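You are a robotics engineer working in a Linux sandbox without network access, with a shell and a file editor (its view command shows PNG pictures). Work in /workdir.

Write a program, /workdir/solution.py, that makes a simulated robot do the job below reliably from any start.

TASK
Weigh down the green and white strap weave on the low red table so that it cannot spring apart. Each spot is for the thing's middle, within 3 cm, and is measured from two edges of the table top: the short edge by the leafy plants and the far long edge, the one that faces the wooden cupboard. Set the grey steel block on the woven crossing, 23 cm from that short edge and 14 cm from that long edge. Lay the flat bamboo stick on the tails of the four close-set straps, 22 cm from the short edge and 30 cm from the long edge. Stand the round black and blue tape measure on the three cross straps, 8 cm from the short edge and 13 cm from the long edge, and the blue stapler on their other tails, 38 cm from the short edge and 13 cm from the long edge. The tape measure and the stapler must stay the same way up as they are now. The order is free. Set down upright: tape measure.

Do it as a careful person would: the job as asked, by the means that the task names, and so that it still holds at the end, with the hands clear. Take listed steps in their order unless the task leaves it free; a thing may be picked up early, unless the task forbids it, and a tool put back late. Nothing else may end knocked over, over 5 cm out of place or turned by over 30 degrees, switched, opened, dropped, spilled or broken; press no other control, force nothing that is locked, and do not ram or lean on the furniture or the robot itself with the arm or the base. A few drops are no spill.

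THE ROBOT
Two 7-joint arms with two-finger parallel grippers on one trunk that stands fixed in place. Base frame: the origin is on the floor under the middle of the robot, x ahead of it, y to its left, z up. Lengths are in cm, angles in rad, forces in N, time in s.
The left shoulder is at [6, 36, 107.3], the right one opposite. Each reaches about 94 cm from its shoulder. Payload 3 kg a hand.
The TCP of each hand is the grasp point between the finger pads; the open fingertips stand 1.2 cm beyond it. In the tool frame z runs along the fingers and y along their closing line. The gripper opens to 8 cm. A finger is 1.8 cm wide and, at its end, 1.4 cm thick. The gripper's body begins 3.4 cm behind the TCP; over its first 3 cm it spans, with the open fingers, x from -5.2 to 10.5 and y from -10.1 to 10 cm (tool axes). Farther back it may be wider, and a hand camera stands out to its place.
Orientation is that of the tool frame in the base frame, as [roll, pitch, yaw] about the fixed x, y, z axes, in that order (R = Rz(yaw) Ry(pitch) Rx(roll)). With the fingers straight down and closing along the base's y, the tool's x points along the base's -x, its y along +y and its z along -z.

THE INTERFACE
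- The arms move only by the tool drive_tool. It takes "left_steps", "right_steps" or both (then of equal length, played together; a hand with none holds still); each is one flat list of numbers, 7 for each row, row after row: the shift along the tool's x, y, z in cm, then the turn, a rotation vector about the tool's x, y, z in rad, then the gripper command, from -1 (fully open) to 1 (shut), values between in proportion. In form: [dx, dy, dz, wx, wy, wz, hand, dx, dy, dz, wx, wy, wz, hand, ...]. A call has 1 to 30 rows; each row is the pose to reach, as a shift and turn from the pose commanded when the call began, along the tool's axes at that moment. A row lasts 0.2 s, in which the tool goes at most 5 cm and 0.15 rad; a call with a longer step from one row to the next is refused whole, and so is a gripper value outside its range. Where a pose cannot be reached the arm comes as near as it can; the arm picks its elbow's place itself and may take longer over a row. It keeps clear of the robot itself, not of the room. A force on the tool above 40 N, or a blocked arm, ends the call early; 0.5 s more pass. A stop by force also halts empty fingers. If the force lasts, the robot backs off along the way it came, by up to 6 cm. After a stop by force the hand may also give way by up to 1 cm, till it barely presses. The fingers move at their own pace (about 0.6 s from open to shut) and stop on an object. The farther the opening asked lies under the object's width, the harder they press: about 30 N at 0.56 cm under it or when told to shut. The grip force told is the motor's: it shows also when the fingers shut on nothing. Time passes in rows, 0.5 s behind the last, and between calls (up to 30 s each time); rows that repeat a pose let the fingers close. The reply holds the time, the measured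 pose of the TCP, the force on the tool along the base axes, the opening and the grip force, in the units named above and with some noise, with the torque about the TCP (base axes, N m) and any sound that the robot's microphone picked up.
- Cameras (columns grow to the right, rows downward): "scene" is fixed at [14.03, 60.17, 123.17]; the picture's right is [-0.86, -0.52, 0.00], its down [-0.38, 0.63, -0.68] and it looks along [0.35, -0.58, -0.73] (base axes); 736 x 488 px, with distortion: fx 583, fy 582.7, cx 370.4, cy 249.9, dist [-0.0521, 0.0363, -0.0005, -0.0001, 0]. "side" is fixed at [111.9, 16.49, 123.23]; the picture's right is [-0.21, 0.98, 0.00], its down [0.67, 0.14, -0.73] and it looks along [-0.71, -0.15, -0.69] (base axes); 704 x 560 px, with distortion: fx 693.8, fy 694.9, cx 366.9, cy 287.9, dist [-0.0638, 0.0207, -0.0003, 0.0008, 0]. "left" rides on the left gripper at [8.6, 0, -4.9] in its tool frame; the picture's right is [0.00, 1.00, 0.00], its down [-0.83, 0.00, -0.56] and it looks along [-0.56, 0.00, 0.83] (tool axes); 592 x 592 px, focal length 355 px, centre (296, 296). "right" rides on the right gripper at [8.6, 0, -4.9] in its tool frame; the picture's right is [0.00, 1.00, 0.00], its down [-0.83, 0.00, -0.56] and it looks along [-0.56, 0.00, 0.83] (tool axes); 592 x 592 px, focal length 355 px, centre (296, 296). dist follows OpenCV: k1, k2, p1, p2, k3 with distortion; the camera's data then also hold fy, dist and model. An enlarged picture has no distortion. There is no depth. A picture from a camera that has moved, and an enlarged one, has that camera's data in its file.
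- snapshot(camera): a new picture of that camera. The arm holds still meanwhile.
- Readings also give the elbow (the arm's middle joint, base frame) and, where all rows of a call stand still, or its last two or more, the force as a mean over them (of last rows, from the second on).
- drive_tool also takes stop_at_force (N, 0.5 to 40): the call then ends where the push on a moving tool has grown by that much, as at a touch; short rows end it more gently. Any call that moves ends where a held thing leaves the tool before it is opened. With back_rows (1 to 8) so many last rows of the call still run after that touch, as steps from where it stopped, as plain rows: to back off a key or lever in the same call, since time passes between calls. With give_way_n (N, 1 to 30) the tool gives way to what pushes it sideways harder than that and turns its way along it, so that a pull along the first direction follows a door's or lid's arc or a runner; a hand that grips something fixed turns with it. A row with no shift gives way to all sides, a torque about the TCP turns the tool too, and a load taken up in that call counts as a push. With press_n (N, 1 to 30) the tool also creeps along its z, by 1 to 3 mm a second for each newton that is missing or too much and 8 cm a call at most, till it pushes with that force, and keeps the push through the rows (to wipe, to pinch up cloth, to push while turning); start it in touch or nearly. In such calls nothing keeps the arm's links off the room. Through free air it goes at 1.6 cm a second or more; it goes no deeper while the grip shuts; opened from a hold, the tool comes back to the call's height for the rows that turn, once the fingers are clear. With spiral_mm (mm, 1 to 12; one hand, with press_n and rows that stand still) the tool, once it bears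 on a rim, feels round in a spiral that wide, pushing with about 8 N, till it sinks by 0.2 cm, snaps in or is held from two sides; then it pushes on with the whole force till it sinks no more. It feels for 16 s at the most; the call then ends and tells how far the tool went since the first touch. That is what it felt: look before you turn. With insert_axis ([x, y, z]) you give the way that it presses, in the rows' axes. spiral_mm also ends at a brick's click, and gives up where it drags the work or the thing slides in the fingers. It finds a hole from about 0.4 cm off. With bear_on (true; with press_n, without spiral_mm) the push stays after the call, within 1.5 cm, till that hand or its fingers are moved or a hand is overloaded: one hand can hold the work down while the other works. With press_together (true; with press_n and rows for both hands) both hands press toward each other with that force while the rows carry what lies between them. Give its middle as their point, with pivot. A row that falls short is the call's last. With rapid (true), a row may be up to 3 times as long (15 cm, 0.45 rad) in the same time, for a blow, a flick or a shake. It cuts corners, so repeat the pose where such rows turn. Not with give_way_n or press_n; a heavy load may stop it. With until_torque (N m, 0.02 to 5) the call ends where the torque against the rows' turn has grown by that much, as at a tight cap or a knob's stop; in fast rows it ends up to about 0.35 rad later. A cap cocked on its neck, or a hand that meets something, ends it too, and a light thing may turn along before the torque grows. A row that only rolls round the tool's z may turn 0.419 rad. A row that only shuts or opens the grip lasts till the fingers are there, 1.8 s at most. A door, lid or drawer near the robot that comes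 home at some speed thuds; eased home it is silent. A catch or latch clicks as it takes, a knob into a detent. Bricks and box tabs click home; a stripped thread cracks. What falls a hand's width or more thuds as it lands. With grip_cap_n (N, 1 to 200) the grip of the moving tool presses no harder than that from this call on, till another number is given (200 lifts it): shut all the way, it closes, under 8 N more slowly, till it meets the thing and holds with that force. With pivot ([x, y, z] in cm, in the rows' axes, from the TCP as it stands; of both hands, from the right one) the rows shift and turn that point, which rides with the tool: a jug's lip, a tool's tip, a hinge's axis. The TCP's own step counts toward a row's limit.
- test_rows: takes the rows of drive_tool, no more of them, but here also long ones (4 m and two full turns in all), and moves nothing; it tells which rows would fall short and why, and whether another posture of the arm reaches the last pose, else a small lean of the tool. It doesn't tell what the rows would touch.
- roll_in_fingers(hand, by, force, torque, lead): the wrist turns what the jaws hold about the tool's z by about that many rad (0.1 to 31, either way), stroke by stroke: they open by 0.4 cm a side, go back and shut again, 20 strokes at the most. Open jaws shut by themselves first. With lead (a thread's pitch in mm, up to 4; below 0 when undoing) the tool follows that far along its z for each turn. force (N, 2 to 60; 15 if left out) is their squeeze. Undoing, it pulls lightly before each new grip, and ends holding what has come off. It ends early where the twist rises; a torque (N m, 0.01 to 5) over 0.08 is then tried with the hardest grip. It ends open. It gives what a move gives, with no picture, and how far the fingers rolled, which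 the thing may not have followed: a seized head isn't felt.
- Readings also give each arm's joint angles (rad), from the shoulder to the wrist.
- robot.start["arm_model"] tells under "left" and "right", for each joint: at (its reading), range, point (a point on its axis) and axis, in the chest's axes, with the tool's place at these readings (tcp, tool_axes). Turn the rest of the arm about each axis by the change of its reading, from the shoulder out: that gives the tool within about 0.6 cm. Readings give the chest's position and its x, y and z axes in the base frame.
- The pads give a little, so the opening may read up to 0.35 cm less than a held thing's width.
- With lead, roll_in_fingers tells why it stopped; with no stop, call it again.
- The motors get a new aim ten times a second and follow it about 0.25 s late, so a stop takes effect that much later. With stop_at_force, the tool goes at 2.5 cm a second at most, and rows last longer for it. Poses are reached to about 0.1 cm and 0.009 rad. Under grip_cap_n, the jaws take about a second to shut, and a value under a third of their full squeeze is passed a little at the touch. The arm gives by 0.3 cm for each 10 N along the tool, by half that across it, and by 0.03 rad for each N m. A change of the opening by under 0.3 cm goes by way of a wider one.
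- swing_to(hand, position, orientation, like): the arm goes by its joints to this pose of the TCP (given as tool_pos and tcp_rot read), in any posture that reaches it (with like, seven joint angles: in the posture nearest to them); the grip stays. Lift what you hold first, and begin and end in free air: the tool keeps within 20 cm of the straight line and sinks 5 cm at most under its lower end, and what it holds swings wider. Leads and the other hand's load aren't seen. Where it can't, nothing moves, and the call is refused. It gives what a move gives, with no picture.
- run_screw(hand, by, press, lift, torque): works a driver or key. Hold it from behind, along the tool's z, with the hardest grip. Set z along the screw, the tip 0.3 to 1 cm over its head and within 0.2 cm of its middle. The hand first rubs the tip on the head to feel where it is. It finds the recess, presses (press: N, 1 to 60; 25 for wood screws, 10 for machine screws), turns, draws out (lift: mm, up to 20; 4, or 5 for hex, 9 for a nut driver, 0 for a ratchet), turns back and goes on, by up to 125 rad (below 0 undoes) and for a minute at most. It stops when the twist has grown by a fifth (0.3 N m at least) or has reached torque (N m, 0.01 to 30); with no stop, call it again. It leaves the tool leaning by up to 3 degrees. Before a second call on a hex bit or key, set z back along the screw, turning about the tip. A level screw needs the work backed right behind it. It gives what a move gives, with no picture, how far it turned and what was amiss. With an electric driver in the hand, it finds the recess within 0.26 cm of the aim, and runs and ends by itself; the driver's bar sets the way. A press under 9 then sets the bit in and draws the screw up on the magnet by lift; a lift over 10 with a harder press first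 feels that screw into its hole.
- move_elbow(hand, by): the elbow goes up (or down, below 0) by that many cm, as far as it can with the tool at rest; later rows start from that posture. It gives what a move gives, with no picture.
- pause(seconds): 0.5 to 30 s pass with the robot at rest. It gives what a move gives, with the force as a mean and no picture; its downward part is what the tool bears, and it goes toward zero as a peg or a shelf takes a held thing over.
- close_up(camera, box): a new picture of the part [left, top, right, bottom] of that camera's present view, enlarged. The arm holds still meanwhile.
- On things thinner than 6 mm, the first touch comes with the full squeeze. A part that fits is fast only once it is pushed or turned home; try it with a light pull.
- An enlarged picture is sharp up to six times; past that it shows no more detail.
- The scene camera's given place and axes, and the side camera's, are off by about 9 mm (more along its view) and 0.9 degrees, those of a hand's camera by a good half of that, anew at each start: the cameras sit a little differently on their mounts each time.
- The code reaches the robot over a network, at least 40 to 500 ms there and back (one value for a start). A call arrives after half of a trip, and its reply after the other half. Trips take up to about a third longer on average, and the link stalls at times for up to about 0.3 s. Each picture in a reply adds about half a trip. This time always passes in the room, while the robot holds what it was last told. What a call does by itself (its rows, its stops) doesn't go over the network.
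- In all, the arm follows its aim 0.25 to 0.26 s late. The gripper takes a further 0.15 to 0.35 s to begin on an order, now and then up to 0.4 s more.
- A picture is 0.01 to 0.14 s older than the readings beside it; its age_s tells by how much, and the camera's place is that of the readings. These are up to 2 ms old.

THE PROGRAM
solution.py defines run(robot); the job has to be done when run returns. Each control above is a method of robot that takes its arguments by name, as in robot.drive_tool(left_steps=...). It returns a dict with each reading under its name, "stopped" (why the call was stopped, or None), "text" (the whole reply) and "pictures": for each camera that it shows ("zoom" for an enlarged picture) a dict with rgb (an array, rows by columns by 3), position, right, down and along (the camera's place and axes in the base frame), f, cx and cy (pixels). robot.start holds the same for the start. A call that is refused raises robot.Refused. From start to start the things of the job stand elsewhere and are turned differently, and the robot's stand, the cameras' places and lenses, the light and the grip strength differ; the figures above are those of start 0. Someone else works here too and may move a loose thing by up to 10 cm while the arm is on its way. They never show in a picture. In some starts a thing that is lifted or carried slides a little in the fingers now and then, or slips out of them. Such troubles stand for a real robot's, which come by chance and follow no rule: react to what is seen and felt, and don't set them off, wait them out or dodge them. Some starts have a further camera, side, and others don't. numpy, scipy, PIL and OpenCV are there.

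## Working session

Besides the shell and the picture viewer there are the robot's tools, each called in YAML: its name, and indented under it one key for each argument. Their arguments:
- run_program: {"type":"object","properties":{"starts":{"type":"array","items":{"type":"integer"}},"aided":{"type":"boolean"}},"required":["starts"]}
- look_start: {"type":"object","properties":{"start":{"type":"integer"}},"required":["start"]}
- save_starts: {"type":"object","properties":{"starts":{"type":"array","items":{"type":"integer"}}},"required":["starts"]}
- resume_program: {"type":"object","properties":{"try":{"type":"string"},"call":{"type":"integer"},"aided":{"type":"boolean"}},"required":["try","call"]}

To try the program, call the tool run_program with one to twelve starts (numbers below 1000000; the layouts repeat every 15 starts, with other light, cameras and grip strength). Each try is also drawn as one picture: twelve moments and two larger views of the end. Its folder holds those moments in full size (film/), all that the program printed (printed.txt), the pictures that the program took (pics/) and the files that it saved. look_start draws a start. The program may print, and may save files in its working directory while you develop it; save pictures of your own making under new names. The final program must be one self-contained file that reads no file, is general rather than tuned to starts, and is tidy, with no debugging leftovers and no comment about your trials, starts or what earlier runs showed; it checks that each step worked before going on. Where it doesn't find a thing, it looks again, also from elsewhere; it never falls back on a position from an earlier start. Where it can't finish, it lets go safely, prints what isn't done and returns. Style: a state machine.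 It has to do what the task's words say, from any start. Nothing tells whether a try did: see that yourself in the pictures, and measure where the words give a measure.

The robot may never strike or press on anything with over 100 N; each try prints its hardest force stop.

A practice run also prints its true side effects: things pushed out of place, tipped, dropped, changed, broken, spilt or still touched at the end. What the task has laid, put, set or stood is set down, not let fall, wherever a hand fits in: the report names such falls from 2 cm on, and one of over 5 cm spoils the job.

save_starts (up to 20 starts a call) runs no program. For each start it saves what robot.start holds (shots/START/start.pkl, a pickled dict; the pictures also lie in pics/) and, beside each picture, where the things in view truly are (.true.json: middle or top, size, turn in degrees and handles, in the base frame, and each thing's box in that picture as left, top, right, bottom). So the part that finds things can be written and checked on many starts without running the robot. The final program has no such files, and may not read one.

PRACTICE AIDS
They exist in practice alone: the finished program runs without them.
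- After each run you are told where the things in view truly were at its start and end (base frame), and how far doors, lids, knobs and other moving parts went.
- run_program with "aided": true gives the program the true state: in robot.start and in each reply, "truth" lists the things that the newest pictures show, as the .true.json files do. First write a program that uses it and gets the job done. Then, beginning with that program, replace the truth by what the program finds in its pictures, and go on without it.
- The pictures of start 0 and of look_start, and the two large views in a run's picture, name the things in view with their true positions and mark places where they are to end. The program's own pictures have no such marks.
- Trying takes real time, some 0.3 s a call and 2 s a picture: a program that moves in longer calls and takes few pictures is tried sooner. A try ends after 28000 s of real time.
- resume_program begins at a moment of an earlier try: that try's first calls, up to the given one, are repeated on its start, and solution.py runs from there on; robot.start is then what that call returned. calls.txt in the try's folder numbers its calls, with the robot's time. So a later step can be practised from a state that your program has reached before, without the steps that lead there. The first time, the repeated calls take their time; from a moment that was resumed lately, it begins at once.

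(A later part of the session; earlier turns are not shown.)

```bash
cd /workdir && ls && wc -l parts/* && cat mk.sh dev.py && cat parts/00_head.py parts/05_things.py parts/10_view.py
```

```text
an.py
carve.py
data.py
data2.py
dev.py
lib0.py
mk.sh
mont.py
my
ov.py
parts
pics
runs
shots
sol.py
solution.py
start0
t_bare.py
t_cal.py
t_close.py
t_cls.py
t_col.py
t_find.py
t_held.py
t_p2.py
t_p3.py
t_plan.py
tab.py
   37 parts/00_head.py
  103 parts/05_things.py
  249 parts/10_view.py
  234 parts/20_find.py
  283 parts/30_plan.py
   91 parts/40_arm.py
  288 parts/50_job.py
 1285 total
cd /workdir; cat parts/*.py > sol.py; cat sol.py dev.py > solution.py; python3 -c "import solution"


# ---- development harness (not part of the final program)
import pickle as _pk, time as _tm, builtins as _bi
_N={'tape measure':'tape','stapler':'stap','steel weight':'block','bamboo packing stick':'stick'}
class _Proxy:
    def __init__(s,r,log):
        s.r=r; s.start=r.start; s.Refused=r.Refused; s.log=log; s.shots=[(h,r.start,None) for h in HANDS]; s.n=0; s.prev={}
    def __getattr__(s,name):
        def call(**k):
            rep=getattr(s.r,name)(**k); s.n+=1
            line=f'{s.n} {name} '
            if name=='snapshot': s.shots.append((k['camera'],rep,s.n)); line+=k['camera']
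            elif name=='test_rows': line+=rep['text'][:200]
            else:
                hs=[h for h in HANDS if h+'_steps' in k] or HANDS
                for h in hs:
                    line+=f"{h[0]} n={len(k.get(h+'_steps',[]))//7} p={rep[h+'_tool_pos']} F={rep[h+'_force']} gap={rep[h+'_finger_gap']} gf={rep[h+'_grasp_force']} "
                    if len(hs)==1: line+=f"T={rep[h+'_wrist_torque']} "
                line+=f"t={rep['time_s']} {k.get('stop_at_force','')} {rep['stopped'] or ''} "+' '.join(f'{a}={rep[a]}' for a in rep if 'sound' in a or 'heard' in a)
            for t in rep.get('truth') or []:
                if t['name'] in _N or 'strap' in t['name'] or t['name']=='stapler arm':
                    v=(tuple(t['centre']),t.get('yaw'),t.get('tilt'),t.get('now')); o=s.prev.get(t['name'])
                    if o is None: s.prev[t['name']]=v
                    elif (np.abs(np.subtract(v[0],o[0])).max()>.25 or abs((v[2] or 0)-(o[2] or 0))>1 or abs((v[3] or 0)-(o[3] or 0))>.5) and not (t['name']=='stapler arm' and abs(v[3]-o[3])<.5):
                        line+=f" <{_N.get(t['name'],t['name'][:11])} {v[0]} y{v[1]} t{v[2]} {v[3] or ''}>"; s.prev[t['name']]=v
            s.log.write(line+'\n'); s.log.flush()
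            return rep
        return call
def run(robot):
    log=open('log.txt','w'); p=_Proxy(robot,log); job=Job(p); t0=_tm.process_time()
    def pr(*a): _bi.print(*a); log.write('PRINT '+' '.join(map(str,a))+'\n')
    globals()['print']=pr
    def wrap_(name):
        f=getattr(job,name)
        def g():
            log.write(f'== {name} cpu={_tm.process_time()-t0:.1f}\n'); r=f()
            for l in dict.fromkeys(map(str,globals().get('LOG',[]))): log.write('   LOG '+l.replace('np.float64','').replace('array','')+'\n')
            globals().get('LOG',[]).clear()
            if name in('find','inspect'): log.write('   things '+' '.join(f'{k.name}:{t.foot[:2].round(1)},{np.degrees(t.yaw):.0f},miss {job.table.miss(t):.1f};' for k,t in job.things.items())+f' h={job.table.height:.2f}\n')
            if name in('plan','approach') and job.move: m=job.move; log.write(f'   move {m.thing.kind.name} {m.hand} {m.grip} {m.thing.foot.round(2)} -> {m.target.foot.round(1)} yaw {np.degrees(m.target.yaw):.0f} cost {m.cost:.2f}\n')
            if name=='approach' and r is State.GRASP: log.write('   route '+' '.join(f'{q.round(1)},{np.degrees(y):.0f}' for q,y in job.route)+'\n')
            return r
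        setattr(job,name,g)
    for st in State:
        if hasattr(job,st.name.lower()): wrap_(st.name.lower())
    try: job.run()
    finally: _pk.dump(p.shots,open('shots.pkl','wb'))
"""Weigh down the strap weave on the low red table with four things.

The hand cameras survey the table and calibrate themselves on the straps. A
state machine then plans, grasps, carries, sets down and checks one thing at a
time. Lengths are in cm, angles in rad, and places in the robot's base frame.
"""
import itertools
from dataclasses import dataclass, field, replace
from enum import Enum, auto

import cv2
import numpy as np
from scipy.ndimage import map_coordinates
from scipy.optimize import least_squares, minimize
from scipy.spatial.transform import Rotation

HANDS = ("left", "right")
UP = np.array([0.0, 0.0, 1.0])


# ---------------------------------------------------------------- geometry

def turn(yaw):
    """Rotation about the vertical."""
    c, s = np.cos(yaw), np.sin(yaw)
    return np.array([[c, -s, 0.0], [s, c, 0.0], [0.0, 0.0, 1.0]])


def wrap(angle, period=2 * np.pi):
    return (angle + period / 2) % period - period / 2


def tool_axes(yaw, tilt=0.0):
    """Fingers down and closing across the direction yaw, leaning by tilt."""
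    lean = Rotation.from_rotvec([0.0, tilt, 0.0]).as_matrix()
    return turn(yaw) @ np.diag([-1.0, 1.0, -1.0]) @ lean


# ------------------------------------------------------------------ things

def prism(profile, half_width):
    """Corner points of a side profile (length, height) given some width."""
    return np.array([(a, side * half_width, z) for a, z in profile for side in (-1, 1)], float)


def arch(middle, radius, start=0.0, end=np.pi):
    return [(middle[0] + radius * np.cos(a), middle[1] + radius * np.sin(a))
            for a in np.linspace(start, end, 11)]


@dataclass(frozen=True, eq=False)
class Kind:
    """A thing's shape and looks; its own x is its length, and z is 0 at its foot."""
    name: str
    size: tuple
    figure: np.ndarray      # corners of the convex part by which it is recognised
    colours: dict           # how much each colour class speaks for that part
    spot: tuple             # from the plants' edge and from the far edge
    lengthwise: bool        # whether it ends along the table, or across it
    balance: float          # where along its length it is best held
    leeway: float           # how far from there it may be held
    grip_heights: tuple     # of the TCP over its foot, best first
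    grip_width: float
    weight: float


TAPE = Kind(
    "tape measure", (7.2, 3.4, 6.7),
    np.vstack([prism([(-3.4, 0), (3.4, 0), (3.6, 2.5), (2.6, 6.0)] + arch((-0.2, 3.3), 3.3), 1.35),
               prism(arch((-0.2, 3.3), 2.7, 0, 2 * np.pi), 1.68)]),
    {"dark": 1, "blue": 1, "pale": 0.3}, (8, 13), False, 0.0, 0.8, (4.0, 4.5), 3.2, 2.5)
STAPLER = Kind(
    "stapler", (15.0, 3.8, 6.0),
    np.vstack([prism([(-6.1, 4.7), (-6.1, 5.4), (-2, 5.2), (3, 4.5), (6.7, 3.7), (6.7, 3.0)], 1.62),
               prism([(-6.7, 4.8), (-6.7, 5.6), (-4, 6.0), (0, 5.7), (4, 5.0), (7.2, 3.9), (7.1, 3.1)], 0.8)]),
    {"blue": 1}, (38, 13), False, 0.5, 5.0, (4.1,), 3.45, 2.5)
BLOCK = Kind(
    "steel block", (12.0, 4.0, 2.5), prism([(-6, 2.45), (6, 2.45)], 2.0),
    {"pale": 1, "dark": 0.95}, (23, 14), True, 0.0, 1.6, (1.7, 2.2), 4.0, 9.2)
STICK = Kind(
    "bamboo stick", (18.0, 2.2, 0.7),
    np.vstack([prism([(a, 0.4), (a, 0.7)], half) for a, half in ((-8.95, 0.78), (7, 1.1), (9, 0.5))]),
    {"tan": 1}, (22, 30), True, 0.0, 6.0, (1.3,), 1.9, 0.2)
KINDS = (TAPE, BLOCK, STAPLER, STICK)


@dataclass(frozen=True, eq=False)
class Thing:
    kind: Kind
    foot: np.ndarray        # the middle of its underside
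    yaw: float

    def to_world(self, points):
        return np.asarray(points, float) @ turn(self.yaw).T + self.foot

    def box(self, margin=0.0):
        length, width, height = self.kind.size
        end = length / 2 + margin
        return self.to_world(prism([(-end, 0), (-end, height), (end, height), (end, 0)], width / 2 + margin))


@dataclass
class Table:
    corner: np.ndarray      # on the top, where the plants' edge meets the far edge
    axes: np.ndarray        # rows: away from the plants, and away from the far edge
    size: np.ndarray
    straps: tuple = None    # a grid, and the share of strap in each of its cells

    @property
    def height(self):
        return self.corner[2]

    @property
    def yaw(self):
        return np.arctan2(self.axes[0, 1], self.axes[0, 0])

    def to_world(self, spots):
        return self.corner + np.asarray(spots, float) @ self.axes

    def to_spot(self, points):
        return (np.asarray(points) - self.corner) @ self.axes.T

    def inset(self, points):
        """How far within the top's edges the points lie."""
        spots = self.to_spot(points)
        return np.minimum(spots, self.size - spots).min(-1)

    def outline(self, margin=0.0):
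        return self.to_world(np.array([(0, 0), (1, 0), (1, 1), (0, 1)]) * (self.size - 2 * margin) + margin)

    def strap_share(self, points):
        grid, share = self.straps
        return float(map_coordinates(share, grid.index(points).T, order=1).mean())

    def goal(self, kind):
        return Thing(kind, self.to_world(kind.spot), self.yaw + (0.0 if kind.lengthwise else np.pi / 2))

    def miss(self, thing):
        return float(np.linalg.norm(self.to_spot(thing.foot) - thing.kind.spot))


# ---------------------------------------------------------------- pictures

@dataclass
class Grid:
    """A level raster; its rows run along x and its columns along y."""
    origin: np.ndarray
    shape: tuple
    cell: float

    @classmethod
    def around(cls, middle, reach, cell):
        reach = np.broadcast_to(np.asarray(reach, float), 2)
        return cls(np.asarray(middle[:2]) - reach, tuple((2 * reach / cell).astype(int) + 1), cell)

    def place(self, index):
        return self.origin + np.asarray(index) * self.cell

    def index(self, place):
        return (np.asarray(place)[..., :2] - self.origin) / self.cell


@dataclass(eq=False)
class Camera:
    """What has been learnt of a hand camera: its mount's shift and turn, and its colour cast."""
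    mount: np.ndarray = field(default_factory=lambda: np.zeros(6))
    whites: list = field(default_factory=list)

    def learn_white(self, rgb):
        """Note the colour of the opened fingers' white shanks."""
        height, width = rgb.shape[:2]
        strip = rgb[int(0.92 * height):int(0.95 * height)]
        shanks = np.hstack([strip[:, int(a * width):int((a + 0.035) * width)] for a in (0.05, 0.915)])
        white = np.median(shanks, (0, 1)) + 1
        self.whites.append(white / white.mean())

    def balanced(self, rgb):
        return rgb / np.clip(np.median(self.whites, 0), 0.85, 1.15).astype(np.float32)


class View:
    """A picture of a hand camera; the fingers are fully open unless their corners are given."""

    def __init__(self, camera, picture, fingers=None):
        self.camera = camera
        self.rgb = np.ascontiguousarray(picture["rgb"], np.uint8)
        self.told_position = np.array(picture["position"], float)
        self.told_axes = np.array([picture["right"], picture["down"], picture["along"]], float)
        f = picture["f"]
        self.lens = np.array([[f, 0, picture["cx"]], [0, picture.get("fy", f), picture["cy"]], [0, 0, 1.0]])
        if picture.get("dist") is not None:
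            self.rgb = cv2.undistort(self.rgb, self.lens, np.array(picture["dist"], float))
        self.lens[:2, 2] -= 0.5
        if fingers is None:
            camera.learn_white(self.rgb)
            self.open_sight = self._past_the_fingers()
        else:
            self.open_sight = 1 - np.maximum(*map(self.paint, fingers))
        self.colours = colour_classes(camera.balanced(self.rgb))

    def _past_the_fingers(self):
        """1 where the opened fingers cannot hide the scene."""
        height, width = self.rgb.shape[:2]
        mask = np.ones((height, width), np.float32)
        finger = np.array([(0, 0.81), (0.13, 0.66), (0.33, 0.66), (0.33, 0.91), (0.18, 1), (0, 1)])
        for outline in (finger, (1, 0) + finger * (-1, 1)):
            cv2.fillPoly(mask, [np.int32(outline * (width, height))], 0)
        return mask

    def frame(self, mount=None):
        mount = self.camera.mount if mount is None else mount
        axes = Rotation.from_rotvec(mount[3:]).as_matrix() @ self.told_axes
        return self.told_position + mount[:3] @ self.told_axes, axes

    def matrix(self, mount=None):
        position, axes = self.frame(mount)
        return self.lens @ np.c_[axes, -axes @ position]

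    def project(self, points):
        return project(self.matrix(), points)

    def silhouette(self, points, matrix=None):
        """The outline of the convex body with these corners, cut off behind the lens."""
        matrix = self.matrix() if matrix is None else matrix
        ahead = points @ matrix[2, :3] + matrix[2, 3] > 1.0
        if ahead.sum() < 3:
            return np.zeros((3, 2))
        pixels = np.clip(project(matrix, points[ahead]), -4 * len(self.rgb), 5 * len(self.rgb))
        return cv2.convexHull(pixels.astype(np.float32))[:, 0].astype(float)

    def paint(self, points):
        """A mask of the convex body with these corners."""
        mask = np.zeros(self.rgb.shape[:2], np.float32)
        return cv2.fillConvexPoly(mask, np.int32(np.round(self.silhouette(points))), 1)

    def on_plane(self, height):
        """Where each pixel's ray meets the level plane at that height (far off if it doesn't)."""
        position, axes = self.frame()
        rows, columns = np.indices(self.rgb.shape[:2])
        rays = np.dstack([columns, rows, np.ones(rows.shape)]) @ (np.linalg.inv(self.lens).T @ axes)
        return position + rays * (height - position[2]) / np.minimum(rays[..., 2:], -1e-3)

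    def from_above(self, image, grid, height):
        """The image as it falls on the level plane at that height."""
        to_world = np.array([[0, grid.cell, grid.origin[0]], [grid.cell, 0, grid.origin[1]],
                             [0, 0, height], [0, 0, 1]])
        warp = self.matrix() @ to_world
        flat = cv2.warpPerspective(image, warp, grid.shape[::-1],
                                   flags=cv2.INTER_LINEAR | cv2.WARP_INVERSE_MAP)
        rows, columns = np.ogrid[:grid.shape[0], :grid.shape[1]]
        flat[warp[2, 0] * columns + warp[2, 1] * rows + warp[2, 2] < 1.0] = 0
        return flat


def project(matrix, points):
    seen = np.asarray(points, float) @ matrix[:, :3].T + matrix[:, 3]
    return seen[..., :2] / np.maximum(seen[..., 2:], 0.5)


def ramp(value, low, high):
    return np.clip((value - low) / (high - low), 0.0, 1.0)


def colour_classes(rgb):
    """How much each pixel looks like each material, from 0 to 1."""
    r, g, b = cv2.split(cv2.GaussianBlur(rgb, (0, 0), 0.7) + 8)
    warm, yellow = np.log(r / g), np.log(g / b)
    light = (r + g + b) / 3
    red = ramp(warm, 0.22, 0.42) * (1 - ramp(yellow, 0.14, 0.28))
    green = ramp(-warm, 0.2, 0.4) * ramp(yellow, -0.1, 0.0)
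    blue = ramp(-yellow, 0.1, 0.24) * ramp(-warm, -0.1, 0.02)
    tan = ramp(yellow, 0.14, 0.28) * ramp(warm, -0.02, 0.06) * ramp(light, 60, 85)
    plain = np.clip(1 - red - green - blue - tan, 0, 1)
    pale = ramp(light, 125, 165)
    leaf = ramp(yellow, 0.25, 0.4) * ramp(-warm, -0.05, 0.03)
    return {"red": red, "green": green, "blue": blue, "tan": tan, "leaf": leaf,
            "pale": plain * pale, "dark": plain * (1 - pale)}


# ------------------------------------------------------------- calibration

WORKSPACE = ((55.0, 0.0), (45.0, 55.0))
STRAP_THICKNESS = 0.1


def red_from_above(views, grid, height):
    """Per view, the red of the table on a level plane, and where that view reaches."""
    return (np.array([v.from_above(v.colours["red"] * v.open_sight, grid, height) for v in views]),
            np.array([v.from_above(v.open_sight, grid, height) for v in views]))


def rough_table_height(views):
    """The level at which the views agree best about where the red is."""
    grid = Grid.around(*WORKSPACE, 0.5)
    heights = np.arange(30.0, min(v.told_position[2] for v in views) - 10)

    def agreement(height):
        red, seen = red_from_above(views, grid, height)
        both = (red.sum(0) ** 2 - (red ** 2).sum(0)).sum()
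        either = (red.sum(0) * seen.sum(0) - (red * seen).sum(0)).sum()
        return both / (either + 1)

    return max(heights, key=agreement)


def match_marks(views, height, search):
    """Pixels (marks, views, 2) of corners on the table, NaN where a view misses one."""
    grid = Grid.around(*WORKSPACE, 0.1)
    half, reach = 11, int(search / grid.cell)
    flats = [v.from_above(v.rgb, grid, height) for v in views]
    reds, seens = red_from_above(views, grid, height)
    wide = np.ones((2 * half + 3,) * 2, np.uint8)
    usable = [cv2.erode(np.uint8(seen > 0.99), wide, borderValue=0) for seen in seens]
    tracks = []
    for source, flat in enumerate(flats):
        near_red = np.uint8(cv2.blur(reds[source], (41, 41)) > 0.25) * usable[source]
        corners = cv2.goodFeaturesToTrack(flat[..., 1], 60, 0.004, 10, mask=near_red, blockSize=7)
        for column, row in ([] if corners is None else corners[:, 0].astype(int)):
            patch = flat[row - half:row + half + 1, column - half:column + half + 1]
            track = np.full((len(views), 2), np.nan)
            for i, other in enumerate(flats):
                spot = (row, column) if i == source else find_patch(other, patch, row, column, reach)
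                if spot is not None and usable[i][int(spot[0]), int(spot[1])]:
                    track[i] = views[i].project([*grid.place(spot), height])
            if np.isfinite(track[:, 0]).sum() >= 3:
                tracks.append(track)
    return np.array(tracks).reshape(-1, len(views), 2)


def find_patch(image, patch, row, column, reach):
    """Row and column of the one clear match of the patch near a place, or None."""
    half = len(patch) // 2
    top, left = max(row - half - reach, 0), max(column - half - reach, 0)
    window = image[top:row + half + reach + 1, left:column + half + reach + 1]
    likeness = cv2.matchTemplate(window, patch, cv2.TM_CCOEFF_NORMED)
    r, c = np.unravel_index(likeness.argmax(), likeness.shape)
    if likeness[r, c] < 0.85 or not (0 < r < likeness.shape[0] - 1 and 0 < c < likeness.shape[1] - 1):
        return None
    around = likeness[r - 1:r + 2, c - 1:c + 2].astype(float)
    likeness[max(r - 4, 0):r + 5, max(c - 4, 0):c + 5] = 0
    if likeness.max() > around[1, 1] - 0.03:
        return None
    slope = np.array([around[2, 1] - around[0, 1], around[1, 2] - around[1, 0]]) / 2
    cross = (around[2, 2] + around[0, 0] - around[0, 2] - around[2, 0]) / 4
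    bend = np.array([[np.diff(around[:, 1], 2)[0], cross], [cross, np.diff(around[1], 2)[0]]])
    step = np.clip(-np.linalg.pinv(bend) @ slope, -1, 1)
    return top + half + r + step[0], left + half + c + step[1]


def triangulate(matrices, tracks):
    """The marks' places, and by how many pixels each sighting misses its mark."""
    seen = np.isfinite(tracks[..., 0])
    pixels = np.nan_to_num(tracks)
    lines = (pixels[..., None] * matrices[:, None, 2] - matrices[:, :2]) * seen[..., None, None]
    lines = lines.reshape(len(tracks), -1, 4)
    normal = np.einsum("nki,nkj->nij", lines, lines)
    marks = -np.linalg.solve(normal[:, :3, :3], normal[:, :3, 3:])[..., 0]
    misses = np.stack([project(matrix, marks) for matrix in matrices], 1) - pixels
    return marks, misses * seen[..., None]


def calibrate(views):
    """Fit both cameras' mounts to marks on the table; gives the table's height, or None."""
    cameras = list(dict.fromkeys(view.camera for view in views))
    spread = np.tile([0.5] * 3 + [0.009] * 3, len(cameras))

    def solve(values, tracks):
        trial = dict(zip(cameras, np.split(values * spread, len(cameras))))
        return triangulate(np.array([v.matrix(trial[v.camera]) for v in views]), tracks)

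    height, values = rough_table_height(views), np.zeros(len(spread))
    for search, tolerances in ((3.0, (12.0, 4.0, 2.0)), (0.8, (1.5, 1.0))):
        tracks = match_marks(views, height, search)
        for tolerance in tolerances:
            if len(tracks) < 20:
                return None
            values = least_squares(lambda x: np.r_[solve(x, tracks)[1].ravel(), 0.5 * x], values,
                                   loss="soft_l1", f_scale=0.4).x
            marks, misses = solve(values, tracks)
            good = np.abs(misses).max((1, 2)) < tolerance
            tracks, marks = tracks[good], marks[good]
        if len(tracks) < 20:
            return None
        for camera, mount in zip(cameras, np.split(values * spread, len(cameras))):
            camera.mount = mount
        levels = marks[np.abs(marks[:, 2] - np.median(marks[:, 2])) < 1.0, 2]
        height = np.percentile(levels, 20)
    return float(height) - STRAP_THICKNESS
```

```bash
cd /workdir && cat parts/20_find.py
```

```text
# ------------------------------------------------------------------ finding

class Evidence:
    """What one view says for (+1) and against (-1) a body, summed quickly within outlines."""

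    def __init__(self, view, likeness, weight):
        self.view, self.matrix = view, view.matrix()
        self.votes, self.weight = (2 * likeness - 1) * weight, weight
        self.sums = [np.cumsum(np.pad(image, 1), 1, dtype=float) for image in (self.votes, weight)]

    def within(self, points, what=0):
        """The votes (what=0) or the visible area (what=1) within the body's outline."""
        outline = self.view.silhouette(points, self.matrix)
        outline = np.vstack([outline, outline[:1]])
        lengths = np.r_[0, np.cumsum(np.hypot(*np.diff(outline, axis=0).T))]
        stations = np.union1d(lengths, np.linspace(0, lengths[-1], 200))
        x, y = (np.interp(stations, lengths, outline[:, i]) for i in (0, 1))
        middles = [(y[1:] + y[:-1]) / 2 + 1, (x[1:] + x[:-1]) / 2 + 0.5]
        return map_coordinates(self.sums[what], middles, order=1, mode="nearest") @ np.diff(y)

    def full_area(self, points):
        return cv2.contourArea(self.view.silhouette(points, self.matrix).astype(np.float32))


def climb(score, start, steps):
    """The nearest peak of a score."""
    start = np.asarray(start, float)
    simplex = np.vstack([np.zeros(len(start)), np.eye(len(start))])
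    found = minimize(lambda x: -score(start + x * steps), simplex[0], method="Nelder-Mead",
                     options={"initial_simplex": simplex, "xatol": 0.02, "fatol": np.inf, "maxfev": 400})
    return start + found.x * steps, -found.fun


def mean_from_above(views, images, weights, grid, height):
    """The weighted mean of per-view images on a level plane, and the sum of the weights."""
    total = sum(v.from_above(image * weight, grid, height) for v, image, weight in zip(views, images, weights))
    cover = sum(v.from_above(weight, grid, height) for v, weight in zip(views, weights))
    return total / np.maximum(cover, 0.2), cover


def find_table(views, height):
    """The red top's rectangle, with the plants' short edge and the far long edge told apart."""
    grid = Grid.around(*WORKSPACE, 0.25)
    sights = [v.open_sight for v in views]
    red, cover = mean_from_above(views, [v.colours["red"] for v in views], sights, grid, height)
    mask = cv2.morphologyEx(np.uint8(red > 0.5), cv2.MORPH_OPEN, np.ones((7, 7), np.uint8))
    mask = cv2.morphologyEx(mask, cv2.MORPH_CLOSE, np.ones((45, 45), np.uint8))
    count, labels, stats, _ = cv2.connectedComponentsWithStats(mask)
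    if count < 2:
        return None
    cells = np.argwhere(labels == 1 + stats[1:, cv2.CC_STAT_AREA].argmax())
    middle, size, degrees = cv2.minAreaRect(grid.place(cells).astype(np.float32))
    yaw = np.radians(degrees) + (np.pi / 2 if size[0] < size[1] else 0.0)

    def table(x, y, yaw, length, width, side=1):
        across = turn(yaw)[:, 1] * -np.sign(turn(yaw)[:2, 1] @ (x, y))
        axes, size = np.array([side * turn(yaw)[:, 0], across]), np.array([length, width])
        return Table(np.array([x, y, height]) - size / 2 @ axes, axes, size)

    evidence = [Evidence(v, v.colours["red"], v.open_sight) for v in views]
    best = np.array([*middle, yaw, max(size), min(size)])
    for steps in ([0.5, 0.5, 0.015, -1, -1], [0.2, 0.2, 0.005, 0.3, 0.3]):
        best, _ = climb(lambda x: sum(e.within(table(*x).outline()) for e in evidence), best, np.array(steps))
    leaves, _ = mean_from_above(views, [v.colours["leaf"] for v in views], sights, grid, height)

    def leafiness(candidate):
        beyond = list(itertools.product(np.arange(-22, -4, 0.5), np.arange(0, candidate.size[1], 0.5)))
        return map_coordinates(leaves, grid.index(candidate.to_world(beyond)).T, order=0).mean()

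    found = max((table(*best, side) for side in (1, -1)), key=leafiness)
    corners = found.outline(-2.0)
    rim = np.linspace(corners, np.roll(corners, 1, 0), 30)
    in_sight = map_coordinates(cover, grid.index(rim).T, order=1) > 0.5
    holds_spots = all(found.inset(found.to_world(kind.spot)) > 5 for kind in KINDS)
    found.debug = [leafiness(table(*best, side)) for side in (1, -1)], in_sight.mean(1)
    return found if holds_spots and in_sight.mean(1).min() > 0.5 else None


def map_straps(views, table, things):
    grid = Grid.around(*WORKSPACE, 0.25)
    bare = [v.open_sight * over_table(v, table) * clear_of(v, things) for v in views]
    straps = [v.colours["green"] + v.colours["pale"] for v in views]
    return grid, ramp(mean_from_above(views, straps, bare, grid, table.height)[0], 0.3, 0.7)


def over_table(view, table):
    """1 where the table top is the background."""
    return np.float32(table.inset(view.on_plane(table.height)) > 0.4)


def clear_of(view, things):
    """1 where the picture shows none of these things."""
    mask = np.ones(view.rgb.shape[:2], np.float32)
    for thing in things:
        mask *= 1 - view.paint(thing.box(0.1))
    return mask


def gather_evidence(kind, views, table, others):
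    """Greys count only against the red top; other things' places count as unknown."""
    evidence = []
    for view in views:
        likeness = sum(share * view.colours[name] for name, share in kind.colours.items())
        weight = view.open_sight * clear_of(view, others)
        if "dark" in kind.colours:
            weight = weight * over_table(view, table)
        evidence.append(Evidence(view, likeness, weight))
    return evidence


def rough_places(kind, evidence, table, count=3):
    """The best few matches of the figure's plan view, anywhere on the table."""
    grid = Grid.around(table.to_world(table.size / 2), table.size.max() / 2 + 10, 0.4)
    level = table.height + np.percentile(kind.figure[:, 2], 60)
    votes, cover = mean_from_above([e.view for e in evidence], [np.sign(e.votes) for e in evidence],
                                   [e.weight for e in evidence], grid, level)
    cells = grid.place(np.stack(np.indices(grid.shape), -1))
    on_table = table.inset(np.dstack([cells, np.zeros(grid.shape)])) > -0.5
    half = np.ptp(kind.figure[:, :2], axis=0) / 2
    offsets = np.stack(np.mgrid[-28:29, -28:29], -1) * grid.cell
    yaws, scores = np.arange(0, np.pi, np.pi / 24), []
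    for yaw in yaws:
        beyond = (np.abs(offsets @ turn(yaw)[:2, :2]) - half).max(-1)
        inner, ring = beyond <= 0, (beyond > 0.3) & (beyond < 1.5)
        kernel = inner / inner.sum() - 0.3 * ring / ring.sum()
        scores.append(np.where(on_table, cv2.filter2D(votes, -1, kernel.astype(np.float32)), -1))
    scores, places = np.array(scores), []
    for _ in range(count):
        i, row, column = np.unravel_index(scores.argmax(), scores.shape)
        if scores[i, row, column] < 0.15:
            break
        places.append(Thing(kind, np.array([*cells[row, column], table.height]), yaws[i]))
        scores[:, np.linalg.norm(cells - cells[row, column], axis=-1) < kind.size[0] / 3] = -1
    return places


def refine(thing, evidence):
    """The thing moved to where its figure best covers its colours, and the votes it gets there."""
    def moved(shift):
        return replace(thing, foot=thing.to_world([shift[0], shift[1], 0]), yaw=thing.yaw + shift[2])

    def votes(shift):
        figure = moved(shift).to_world(thing.kind.figure)
        return sum(e.within(figure) for e in evidence)

    shift = np.zeros(3)
    for scale in (1.0, 0.4):
        shift, total = climb(votes, shift, scale * np.array([0.6, 0.4, 0.8 / thing.kind.size[0]]))
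    return moved(shift), total


def judge(thing, evidence):
    """The figure's mean vote, its lead over the rim around it, and how many views' worth of it is seen."""
    figure = thing.kind.figure
    inner = thing.to_world(figure)
    outer = thing.to_world(figure + np.sign(figure - figure.mean(0)) * (0.8, 0.8, 0))
    votes, area, wide_votes, wide_area = (
        sum(e.within(body, what) for e in evidence) for body in (inner, outer) for what in (0, 1))
    fill = votes / max(area, 1.0)
    seen = sum(e.within(inner, 1) / max(e.full_area(inner), 1.0) for e in evidence)
    return fill, fill - (wide_votes - votes) / max(wide_area - area, 1.0), seen


def convincing(fill, lead, seen):
    return fill > 0.6 and lead > 0.6 and seen > 0.4


def find_thing(kind, views, table, others, guesses=None):
    """The thing near one of the guesses, or else anywhere on the table; None if it isn't seen."""
    evidence = gather_evidence(kind, views, table, others)
    best, best_mark = None, 0.0
    for guess in guesses or rough_places(kind, evidence, table):
        flips = (0.0,) if guesses or kind is BLOCK else (0.0, np.pi)
        thing, _ = max((refine(replace(guess, yaw=guess.yaw + flip), evidence) for flip in flips),
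                       key=lambda found: found[1])
        fill, lead, seen = judge(thing, evidence)
        LOG.append((kind.name, thing.foot[:2].round(1), round(fill, 2), round(lead, 2), round(seen, 1)))
        if convincing(fill, lead, seen) and fill + lead > best_mark:
            best, best_mark = thing, fill + lead
    return best


LOG = []


def find_things(views, table):
    """Every thing that the views show; the tall and plainly coloured ones first, as they hide the rest."""
    things = {}
    for kind in (STAPLER, TAPE, BLOCK, STICK):
        thing = find_thing(kind, views, table, things.values())
        if thing:
            things[kind] = thing
    return things


def hides(other, thing, view):
    """Whether the other thing may stand between the camera and the thing."""
    eye = view.frame()[0]
    nearer = np.linalg.norm((other.foot - eye)[:2]) < np.linalg.norm((thing.foot - eye)[:2]) + thing.kind.size[0] / 2
    return nearer and other.kind.size[2] > 1


def has_moved(thing, views):
    """Whether a view shows the table top, or green straps, where the thing should be."""
    for view in views:
        bare, _, seen = judge(thing, [Evidence(view, view.colours["red"] + view.colours["green"], view.open_sight)])
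        LOG.append(("bare", thing.kind.name, round(float(bare), 2), round(float(seen), 2)))
        if bare > -0.2 and seen > 0.5:
            return True
    return False


def find_in_fingers(thing, tcp, view, table, before=None):
    """How far a held thing has slid along, sunk and pitched about the TCP from where it should be.

    Just taken, it is level; later, the values from then are kept to as far as the picture allows.
    """
    evidence, = gather_evidence(thing.kind, [view], table, [])
    axes = turn(thing.yaw)
    figure = (thing.to_world(thing.kind.figure) - tcp) @ axes
    area = max(evidence.within(thing.to_world(thing.kind.figure), 1), 1.0)
    may_pitch = before is not None and thing.kind is not TAPE
    steps = np.array([0.6, 0.6, 0.1 * may_pitch])
    start = np.zeros(3) if before is None else before

    def match(slide):
        along, sunk, pitch = slide
        slid = Rotation.from_rotvec([0, pitch, 0]).apply(figure + (along, 0, -sunk))
        return evidence.within(tcp + slid @ axes.T) / area - 0.015 * np.linalg.norm((slide - start) * (1, 1, 7))

    slide, best = max((climb(match, start + (0, sunk, 0), steps) for sunk in (0, 1.5)), key=lambda found: found[1])
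    LOG.append(("held", (slide - start).round(2), round(best - match(start), 3)))
    return slide
```

```bash
cd /workdir && cat parts/30_plan.py parts/40_arm.py
```

```text
# ----------------------------------------------------------------- planning

FULL_GAP = 8.0
FINGERTIP = 1.2         # beyond the TCP
CARRY_LIFT = 4.2        # well clear of the curled-up strap ends, yet a harmless fall
CARRY_ROOM = 1.4
SLIDE_ROOM = 2.5        # kept free under a carried thing where a way allows it
GOOD_ENOUGH = 1.5       # from its spot; the task allows 3
ROLL_MARGIN = 0.35      # kept from the limits of the last joint


class Reach:
    """Where one arm can hold its fingers straight down, from the robot's own arm model."""

    def __init__(self, start, hand):
        model = start["arm_model"][hand]
        joints = np.array(model["point"])
        self.side = 1.0 if hand == "left" else -1.0
        self.shoulder = np.array(start["chest position"]) + joints[0] @ np.array(start["chest axes"])
        self.length = np.linalg.norm(joints[3] - joints[0]) + np.linalg.norm(joints[5] - joints[3])
        self.wrist_aside = np.linalg.norm(np.cross(joints[6] - joints[5], model["axis"][6]))
        self.wrist_up = abs((np.array(model["tcp"]) - joints[5]) @ model["axis"][6])
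        self.roll_range = model["range"][6]
        self.failures = []

    def bearing(self, position):
        away = position - self.shoulder
        return np.arctan2(away[1], away[0])

    def roll(self, position, yaw):
        """About the last joint's angle."""
        middle = np.mean(self.roll_range)
        return middle + wrap(self.side * (yaw - self.bearing(position)) - middle)

    def unwound(self, position, yaw):
        """The same yaw, counted so that turning to it keeps the last joint in its range."""
        return self.bearing(position) + self.side * self.roll(position, yaw)

    def strain(self, position, yaw=None):
        """0 for an easy pose, more near the arm's limits, infinite beyond them."""
        out = np.linalg.norm((position - self.shoulder)[:2])
        slack = self.length - np.hypot(out - self.wrist_aside, position[2] + self.wrist_up - self.shoulder[2])
        strain = max(0.0, 1 - slack / 5) + max(0.0, (32 - out) / 3)
        if yaw is None:
            return strain if slack > 1.3 else np.inf
        roll = self.roll(position, yaw)
        room = min(roll - self.roll_range[0], self.roll_range[1] - roll)
        strain += sum(cost for place, way, radius, cost in self.failures
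                      if np.linalg.norm((position - place)[:2]) < radius and abs(wrap(yaw - way)) < 0.5)
        return strain + max(0.0, 1 - room) if slack > 1.3 and room > ROLL_MARGIN else np.inf

    def shun(self, pose, radius, cost):
        """Remember that a pose did not work."""
        self.failures.append((*pose, radius, cost))


@dataclass(frozen=True)
class Grip:
    """Where the TCP sits on a thing, and the hand's yaw against the thing's."""
    along: float
    height: float
    twist: float

    def pose(self, thing):
        return thing.to_world([self.along, 0, self.height]), thing.yaw + self.twist


@dataclass(frozen=True, eq=False)
class Move:
    hand: str
    grip: Grip
    thing: Thing
    target: Thing
    cost: float

    def poses(self):
        return self.grip.pose(self.thing), self.grip.pose(self.target)


def hand_boxes(gap):
    """Low and high corners, in the tool frame, of the gripper's body and of its tapering fingers."""
    boxes = [((-5.2, -10.1, -40), (10.5, 10.1, -3.4))]
    for depth, thickness in ((FINGERTIP, 1.75), (0.0, 2.25), (-1.5, 2.7)):
        boxes.append(((-1.05, -gap / 2 - thickness, -40), (1.05, gap / 2 + thickness, depth)))
    return np.array(boxes)


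def held_box(kind, grip, below=0.0):
    length, width, _ = kind.size
    middle, bottom = grip.along * np.cos(grip.twist), grip.height + below
    return np.array([((middle - length / 2, -width / 2, -40), (middle + length / 2, width / 2, bottom))])


def top_points(thing):
    length, width, height = thing.kind.size
    along, across = (np.linspace(-side / 2, side / 2, int(side) + 2) for side in (length, width))
    return thing.to_world([(a, b, height) for a in along for b in across])


def obstacles(table, others):
    """Points on top of the other things, and along the plants."""
    plants = table.to_world([(-6.5, v) for v in np.arange(-10, table.size[1] + 10, 2.0)]) + 12 * UP
    return np.vstack([plants] + [top_points(thing) for thing in others])


def clearance(boxes, position, yaw, points):
    local = ((points - position) @ (turn(yaw) * (-1, 1, -1)))[:, None]
    return np.maximum(boxes[:, 0] - local, local - boxes[:, 1]).max(-1).min()


def free_gap(grip, thing, points):
    """The widest useful opening that fits beside the thing, and the cost of being cramped."""
    for margin, room, cost in ((1.0, 0.6, 0.0), (0.7, 0.35, 0.7), (0.45, 0.2, 2.5)):
        gap = thing.kind.grip_width + 2 * margin
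        if clearance(hand_boxes(gap), *grip.pose(thing), points) > room:
            return gap, cost
    return None, np.inf


def grips(kind):
    """Every way to hold this kind of thing, with how much worse than the best it is."""
    for shift in np.linspace(-kind.leeway, kind.leeway, 13 if kind.leeway > 2 else 5):
        for rank, height in enumerate(kind.grip_heights):
            for twist in (0.0, np.pi):
                yield Grip(kind.balance + shift, height, twist), abs(shift) * (0.1 + 0.2 * kind.weight) + rank


class Planner:
    """Chooses the order, the hand, the grip and the way, and rests a thing on the way if it has to."""

    def __init__(self, table, reaches):
        self.table, self.reaches = table, reaches

    def placed(self, thing):
        return self.table.miss(thing) < GOOD_ENOUGH

    def next_move(self, things):
        """The first move of a short plan, of easy moves if it can be, that puts all on their spots; or None."""
        for rests, limit in ((0, 2.2), (1, 2.2), (0, 3.5), (1, 3.5), (2, 3.5), (0, np.inf), (1, np.inf), (2, np.inf)):
            plan = self._search(things, rests, limit, set())
            if plan:
                return plan[0]
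        moves = (self.best_move(t, self.table.goal(t.kind), things) for t in things.values() if not self.placed(t))
        return next(filter(None, moves), None)

    def _search(self, things, rests, limit, dead_ends):
        """Moves that cost under the limit, and are low if it is finite, with so many rests at most."""
        done = {kind: thing for kind, thing in things.items() if self.placed(thing)}
        todo = [things[kind] for kind in KINDS if kind in things and kind not in done]
        key = (rests, *(tuple(np.round(thing.foot)) for thing in things.values()))
        if not todo:
            return []
        if key in dead_ends:
            return None
        dead_ends.add(key)
        for end in (*todo, *(self.table.goal(thing.kind) for thing in todo)):
            stay = self.best_move(end, end, done)
            if stay is None or stay.cost > limit + 1:
                return None
        direct = ((self.best_move(thing, self.table.goal(thing.kind), things), 0) for thing in todo)
        aside = ((move, 1) for thing in (todo if rests else []) for move in self._resting_moves(thing, things))
        for move, spent in itertools.chain(direct, aside):
            if move and move.cost < limit and (limit == np.inf or self._route_at(CARRY_LIFT, 0.0, move, things)):
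                later = self._search({**things, move.thing.kind: move.target}, rests - spent, limit, dead_ends)
                if later is not None:
                    return [move] + later
        return None

    def _resting_moves(self, thing, things):
        """Moves to a few free places from where one hand can take the thing on to its spot."""
        table, kind = self.table, thing.kind
        goal = table.goal(kind)
        others = [other for other in things.values() if other.kind is not kind]
        taken = np.vstack([top_points(other) for other in others] + [[table.corner]])
        wanted = np.vstack([top_points(table.goal(k)) for k in KINDS if k is not kind])
        outline = np.array([((-kind.size[0] / 2, -kind.size[1] / 2, -40), (kind.size[0] / 2, kind.size[1] / 2, 40))])
        options = []
        for spot in itertools.product(*(np.arange(4, side - 3, 2.0) for side in table.size)):
            foot = table.to_world(spot)
            strain = sum(min(r.strain(foot + UP) + r.strain(end.foot + UP) for r in self.reaches.values())
                         for end in (thing, goal))
            if not np.isfinite(strain) or np.linalg.norm(foot - thing.foot) < 3:
                continue
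            for yaw in (table.yaw, table.yaw + np.pi / 2):
                rest = Thing(kind, foot, yaw)
                room = clearance(outline, foot, yaw, taken)
                if room > 2 and table.inset(rest.box()).min() > 2:
                    way = np.linalg.norm(foot - thing.foot) + np.linalg.norm(goal.foot - foot)
                    cost = (0.1 * way + 3 * strain + 0.4 * max(0, 6 - room) + abs(np.sin(yaw - goal.yaw))
                            + 0.5 * max(0, 3 - clearance(outline, foot, yaw, wanted))
                            + 4 * table.strap_share(top_points(rest)))
                    options.append((cost, rest))
        tried = []
        for _, rest in sorted(options, key=lambda option: option[0]):
            if len(tried) < 5 and all(np.linalg.norm(rest.foot - foot) > 5 for foot in tried):
                tried.append(rest.foot)
                yield self.best_move(thing, rest, things)

    def best_move(self, thing, target, things, hands=HANDS, twist=None):
        """The easiest way for one hand to bring the thing to the target, either end first; or None."""
        kind = thing.kind
        points = obstacles(self.table, [other for other in things.values() if other.kind is not kind])
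        if clearance(held_box(kind, Grip(0.0, 0.0, 0.0)), target.foot, target.yaw, points) < 0.5:
            return None
        best = None
        for grip, cost in sorted(grips(kind), key=lambda option: option[1]):
            if best and cost >= best.cost:
                break
            if twist not in (None, grip.twist):
                continue
            cost += free_gap(grip, thing, points)[1] + self._strap_risk(grip, thing)
            for end in (target, replace(target, yaw=target.yaw + np.pi)) if np.isfinite(cost) else ():
                cramped = free_gap(grip, end, points)[1]
                for hand in hands:
                    reach, poses = self.reaches[hand], (grip.pose(thing), grip.pose(end))
                    total = (cost + cramped + sum(reach.strain(*pose) for pose in poses)
                             + 0.3 * abs(reach.unwound(*poses[0]) - reach.unwound(*poses[1]))
                             + 0.15 * sum(abs(reach.roll(*pose) + 0.5) for pose in poses))
                    if total < (best.cost if best else np.inf):
                        best = Move(hand, grip, thing, end, total)
        return best

    def has_room(self, rest, grip, things):
        """Whether a held thing can be set down there and taken up again."""
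        points = obstacles(self.table, [other for other in things.values() if other.kind is not rest.kind])
        return (self.table.inset(rest.box()).min() > 1.5 and free_gap(grip, rest, points)[0] is not None
                and clearance(held_box(rest.kind, grip), *grip.pose(rest), points) > 1.0)

    def _strap_risk(self, grip, thing):
        """Fingertips that close just over the top might pinch a strap."""
        if grip.height - FINGERTIP > 0.4:
            return 0.0
        swept = [(grip.along + a, side * b, 0) for a in np.linspace(-1.3, 1.3, 7)
                 for b in np.linspace(1.4, 3.2, 5) for side in (-1, 1)]
        return 8 * self.table.strap_share(thing.to_world(swept))

    def route(self, move, things):
        """Poses from over the thing to over its target: low round the others, or else above them."""
        heights = (other.size[2] for other in things if other is not move.thing.kind)
        lifts = sorted({CARRY_LIFT} | {max(CARRY_LIFT, height + 1.6) for height in heights})
        straight = [(position + lifts[-1] * UP, self.reaches[move.hand].unwound(position, yaw))
                    for position, yaw in move.poses()]
        tries = [(CARRY_LIFT, SLIDE_ROOM)] + [(lift, 0.0) for lift in lifts]
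        return next(filter(None, (self._route_at(*each, move, things) for each in tries)), straight)

    def _route_at(self, lift, below, move, things):
        """The shortest free way, straight or with a step aside, with the thing lifted that high; or None."""
        kind, reach = move.thing.kind, self.reaches[move.hand]
        points = obstacles(self.table, [other for other in things.values() if other.kind is not kind])
        points = points[points[:, 2] > self.table.height + lift - below - CARRY_ROOM]
        boxes = np.vstack([hand_boxes(kind.grip_width), held_box(kind, move.grip, below)])
        (start, first), (end, last) = ((p + lift * UP, reach.unwound(p, yaw)) for p, yaw in move.poses())
        cramped = [(position, clearance(boxes, position, yaw, points) - 0.1)
                   for position, yaw in ((start, first), (end, last))]

        def free(position, yaw):
            needed = min(CARRY_ROOM, *(gap + 0.15 * np.linalg.norm(position - p) for p, gap in cramped))
            return clearance(boxes, position, yaw, points) > max(needed, 0.1)

        def usable(via):
            return self.table.inset(via) > min(4, *self.table.inset([start, end])) - 0.1 and reach.strain(via) < np.inf

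        aside = np.cross(UP, end - start) / max(np.linalg.norm(end - start), 1e-6)
        ways = [(start, start + a * (end - start) + d * aside, end + b * (start - end) + d * aside, end)
                for d in np.arange(-21, 22, 3) for a in (0.5, 0.25, 0, -0.2) for b in (0.5, 0.25, 0, -0.2)]
        ways.sort(key=lambda way: np.linalg.norm(np.diff(way, axis=0), axis=1).sum().round(1))
        turnings = ((0.5, 0.5), (0, 0), (1, 1), (0, 1)) if abs(last - first) > 0.2 else ((0.5, 0.5),)
        for way, shares in itertools.product((way for way in ways if all(map(usable, way[1:3]))), turnings):
            poses = [(position, first + share * (last - first)) for position, share in zip(way, (0, *shares, 1))]
            if all(free(*pose) for pose in itertools.chain(poses[1:3], between(poses, 1.5, 0.15))):
                return poses
        return None


def between(poses, step, swing):
    """Poses (a position and any angles) along the given ones, at most a step and a swing apart."""
    for (start, *first), (end, *last) in zip(poses, poses[1:]):
        change = np.subtract(last, first)
        count = int(np.ceil(max(np.linalg.norm(end - start) / step, np.linalg.norm(change) / swing) - 1e-9))
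        for share in np.arange(1, count + 1) / max(count, 1):
            yield (start + share * (end - start), *(first + share * change))


# -------------------------------------------------------------------- arms

def finger_corners(position, axes, gap):
    """Corner points of each of the two fingers."""
    profile = ((0.0, 1.3), (1.6, 1.3), (2.3, -1.0), (4.0, -3.4), (0.8, -3.4), (0.0, -1.2))
    return [position + np.array([(x, side * (gap / 2 + y), z) for y, z in profile for x in (-1.0, 1.0)]) @ axes.T
            for side in (-1, 1)]


class Arm:
    """One arm: what it was last told, and what it last reported."""

    def __init__(self, robot, hand):
        self.robot, self.hand = robot, hand
        self.reach, self.camera = Reach(robot.start, hand), Camera()
        self.reply, self.gap_asked = robot.start, FULL_GAP
        self.adopt_measured_pose()

    def reading(self, name):
        return np.array(self.reply[f"{self.hand}_{name}"], float)

    @property
    def position(self):
        return self.reading("tool_pos")

    @property
    def gap(self):
        return float(self.reading("finger_gap"))

    def adopt_measured_pose(self):
        self.axes = Rotation.from_euler("xyz", self.reading("tcp_rot")).as_matrix()
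        yaw = np.arctan2(-self.axes[0, 1], self.axes[1, 1])
        tilt = np.arcsin(self.axes[2, 0])
        self.aim = (self.position, self.reach.unwound(self.position, yaw), tilt)

    def pose(self, position, yaw, tilt=0.0):
        position = np.asarray(position, float)
        return position, self.reach.unwound(position, yaw), tilt

    def rows(self, poses):
        """Poses as the flat list of rows that the robot takes."""
        rows = [[*(position - self.aim[0]) @ self.axes,
                 *Rotation.from_matrix(self.axes.T @ tool_axes(yaw, tilt)).as_rotvec(),
                 1 - 2 * self.gap_asked / FULL_GAP] for position, yaw, tilt in poses]
        return [float(value) for row in rows for value in row]

    def can_reach(self, poses):
        steps = self.rows(list(between([self.aim, *poses], 60.0, 1.2)))
        return "would fall short" not in self.robot.test_rows(**{f"{self.hand}_steps": steps})["text"]

    def go(self, *poses, step=4.0, swing=0.13, **options):
        """Move through the poses; gives why the robot stopped, or None."""
        return drive({self: list(between([self.aim, *poses], step, swing)) or [poses[-1]]}, **options)

    def go_exactly(self, pose):
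        """Move there, and then take out what the arm is still off by."""
        self.go(pose, step=0.6)
        self.adopt_measured_pose()
        self.go(pose, pose, step=0.6)

    def go_to_height(self, height, **options):
        position, yaw, tilt = self.aim
        return self.go((np.array([*position[:2], height]), yaw, tilt), **options)

    def set_gap(self, gap):
        """Open or shut the fingers, going on once if the robot cuts that short."""
        self.gap_asked = float(np.clip(gap, 0.0, FULL_GAP))
        if drive({self: [self.aim] * 2}):
            drive({self: [self.aim] * 2})

    def look(self):
        fingers = None if self.gap_asked == FULL_GAP else finger_corners(self.position, self.axes, self.gap)
        return View(self.camera, self.robot.snapshot(camera=self.hand)["pictures"][self.hand], fingers)


def drive(ways, **options):
    """Play one list of poses for each of the arms, together; gives why the robot stopped, or None."""
    for first in range(0, max(map(len, ways.values())), 22):
        count = min(22, max(map(len, ways.values())) - first)
        parts = {arm: (poses + poses[-1:] * (first + count))[first:first + count] for arm, poses in ways.items()}
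        robot = next(iter(ways)).robot
        reply = robot.drive_tool(**{f"{arm.hand}_steps": arm.rows(part) for arm, part in parts.items()}, **options)
        for arm, part in parts.items():
            arm.reply, arm.aim, arm.axes = reply, part[-1], tool_axes(*part[-1][1:])
            if reply["stopped"] or np.linalg.norm(arm.position - arm.aim[0]) > 0.8:
                arm.adopt_measured_pose()
        if reply["stopped"]:
            return reply["stopped"]
    return None
```

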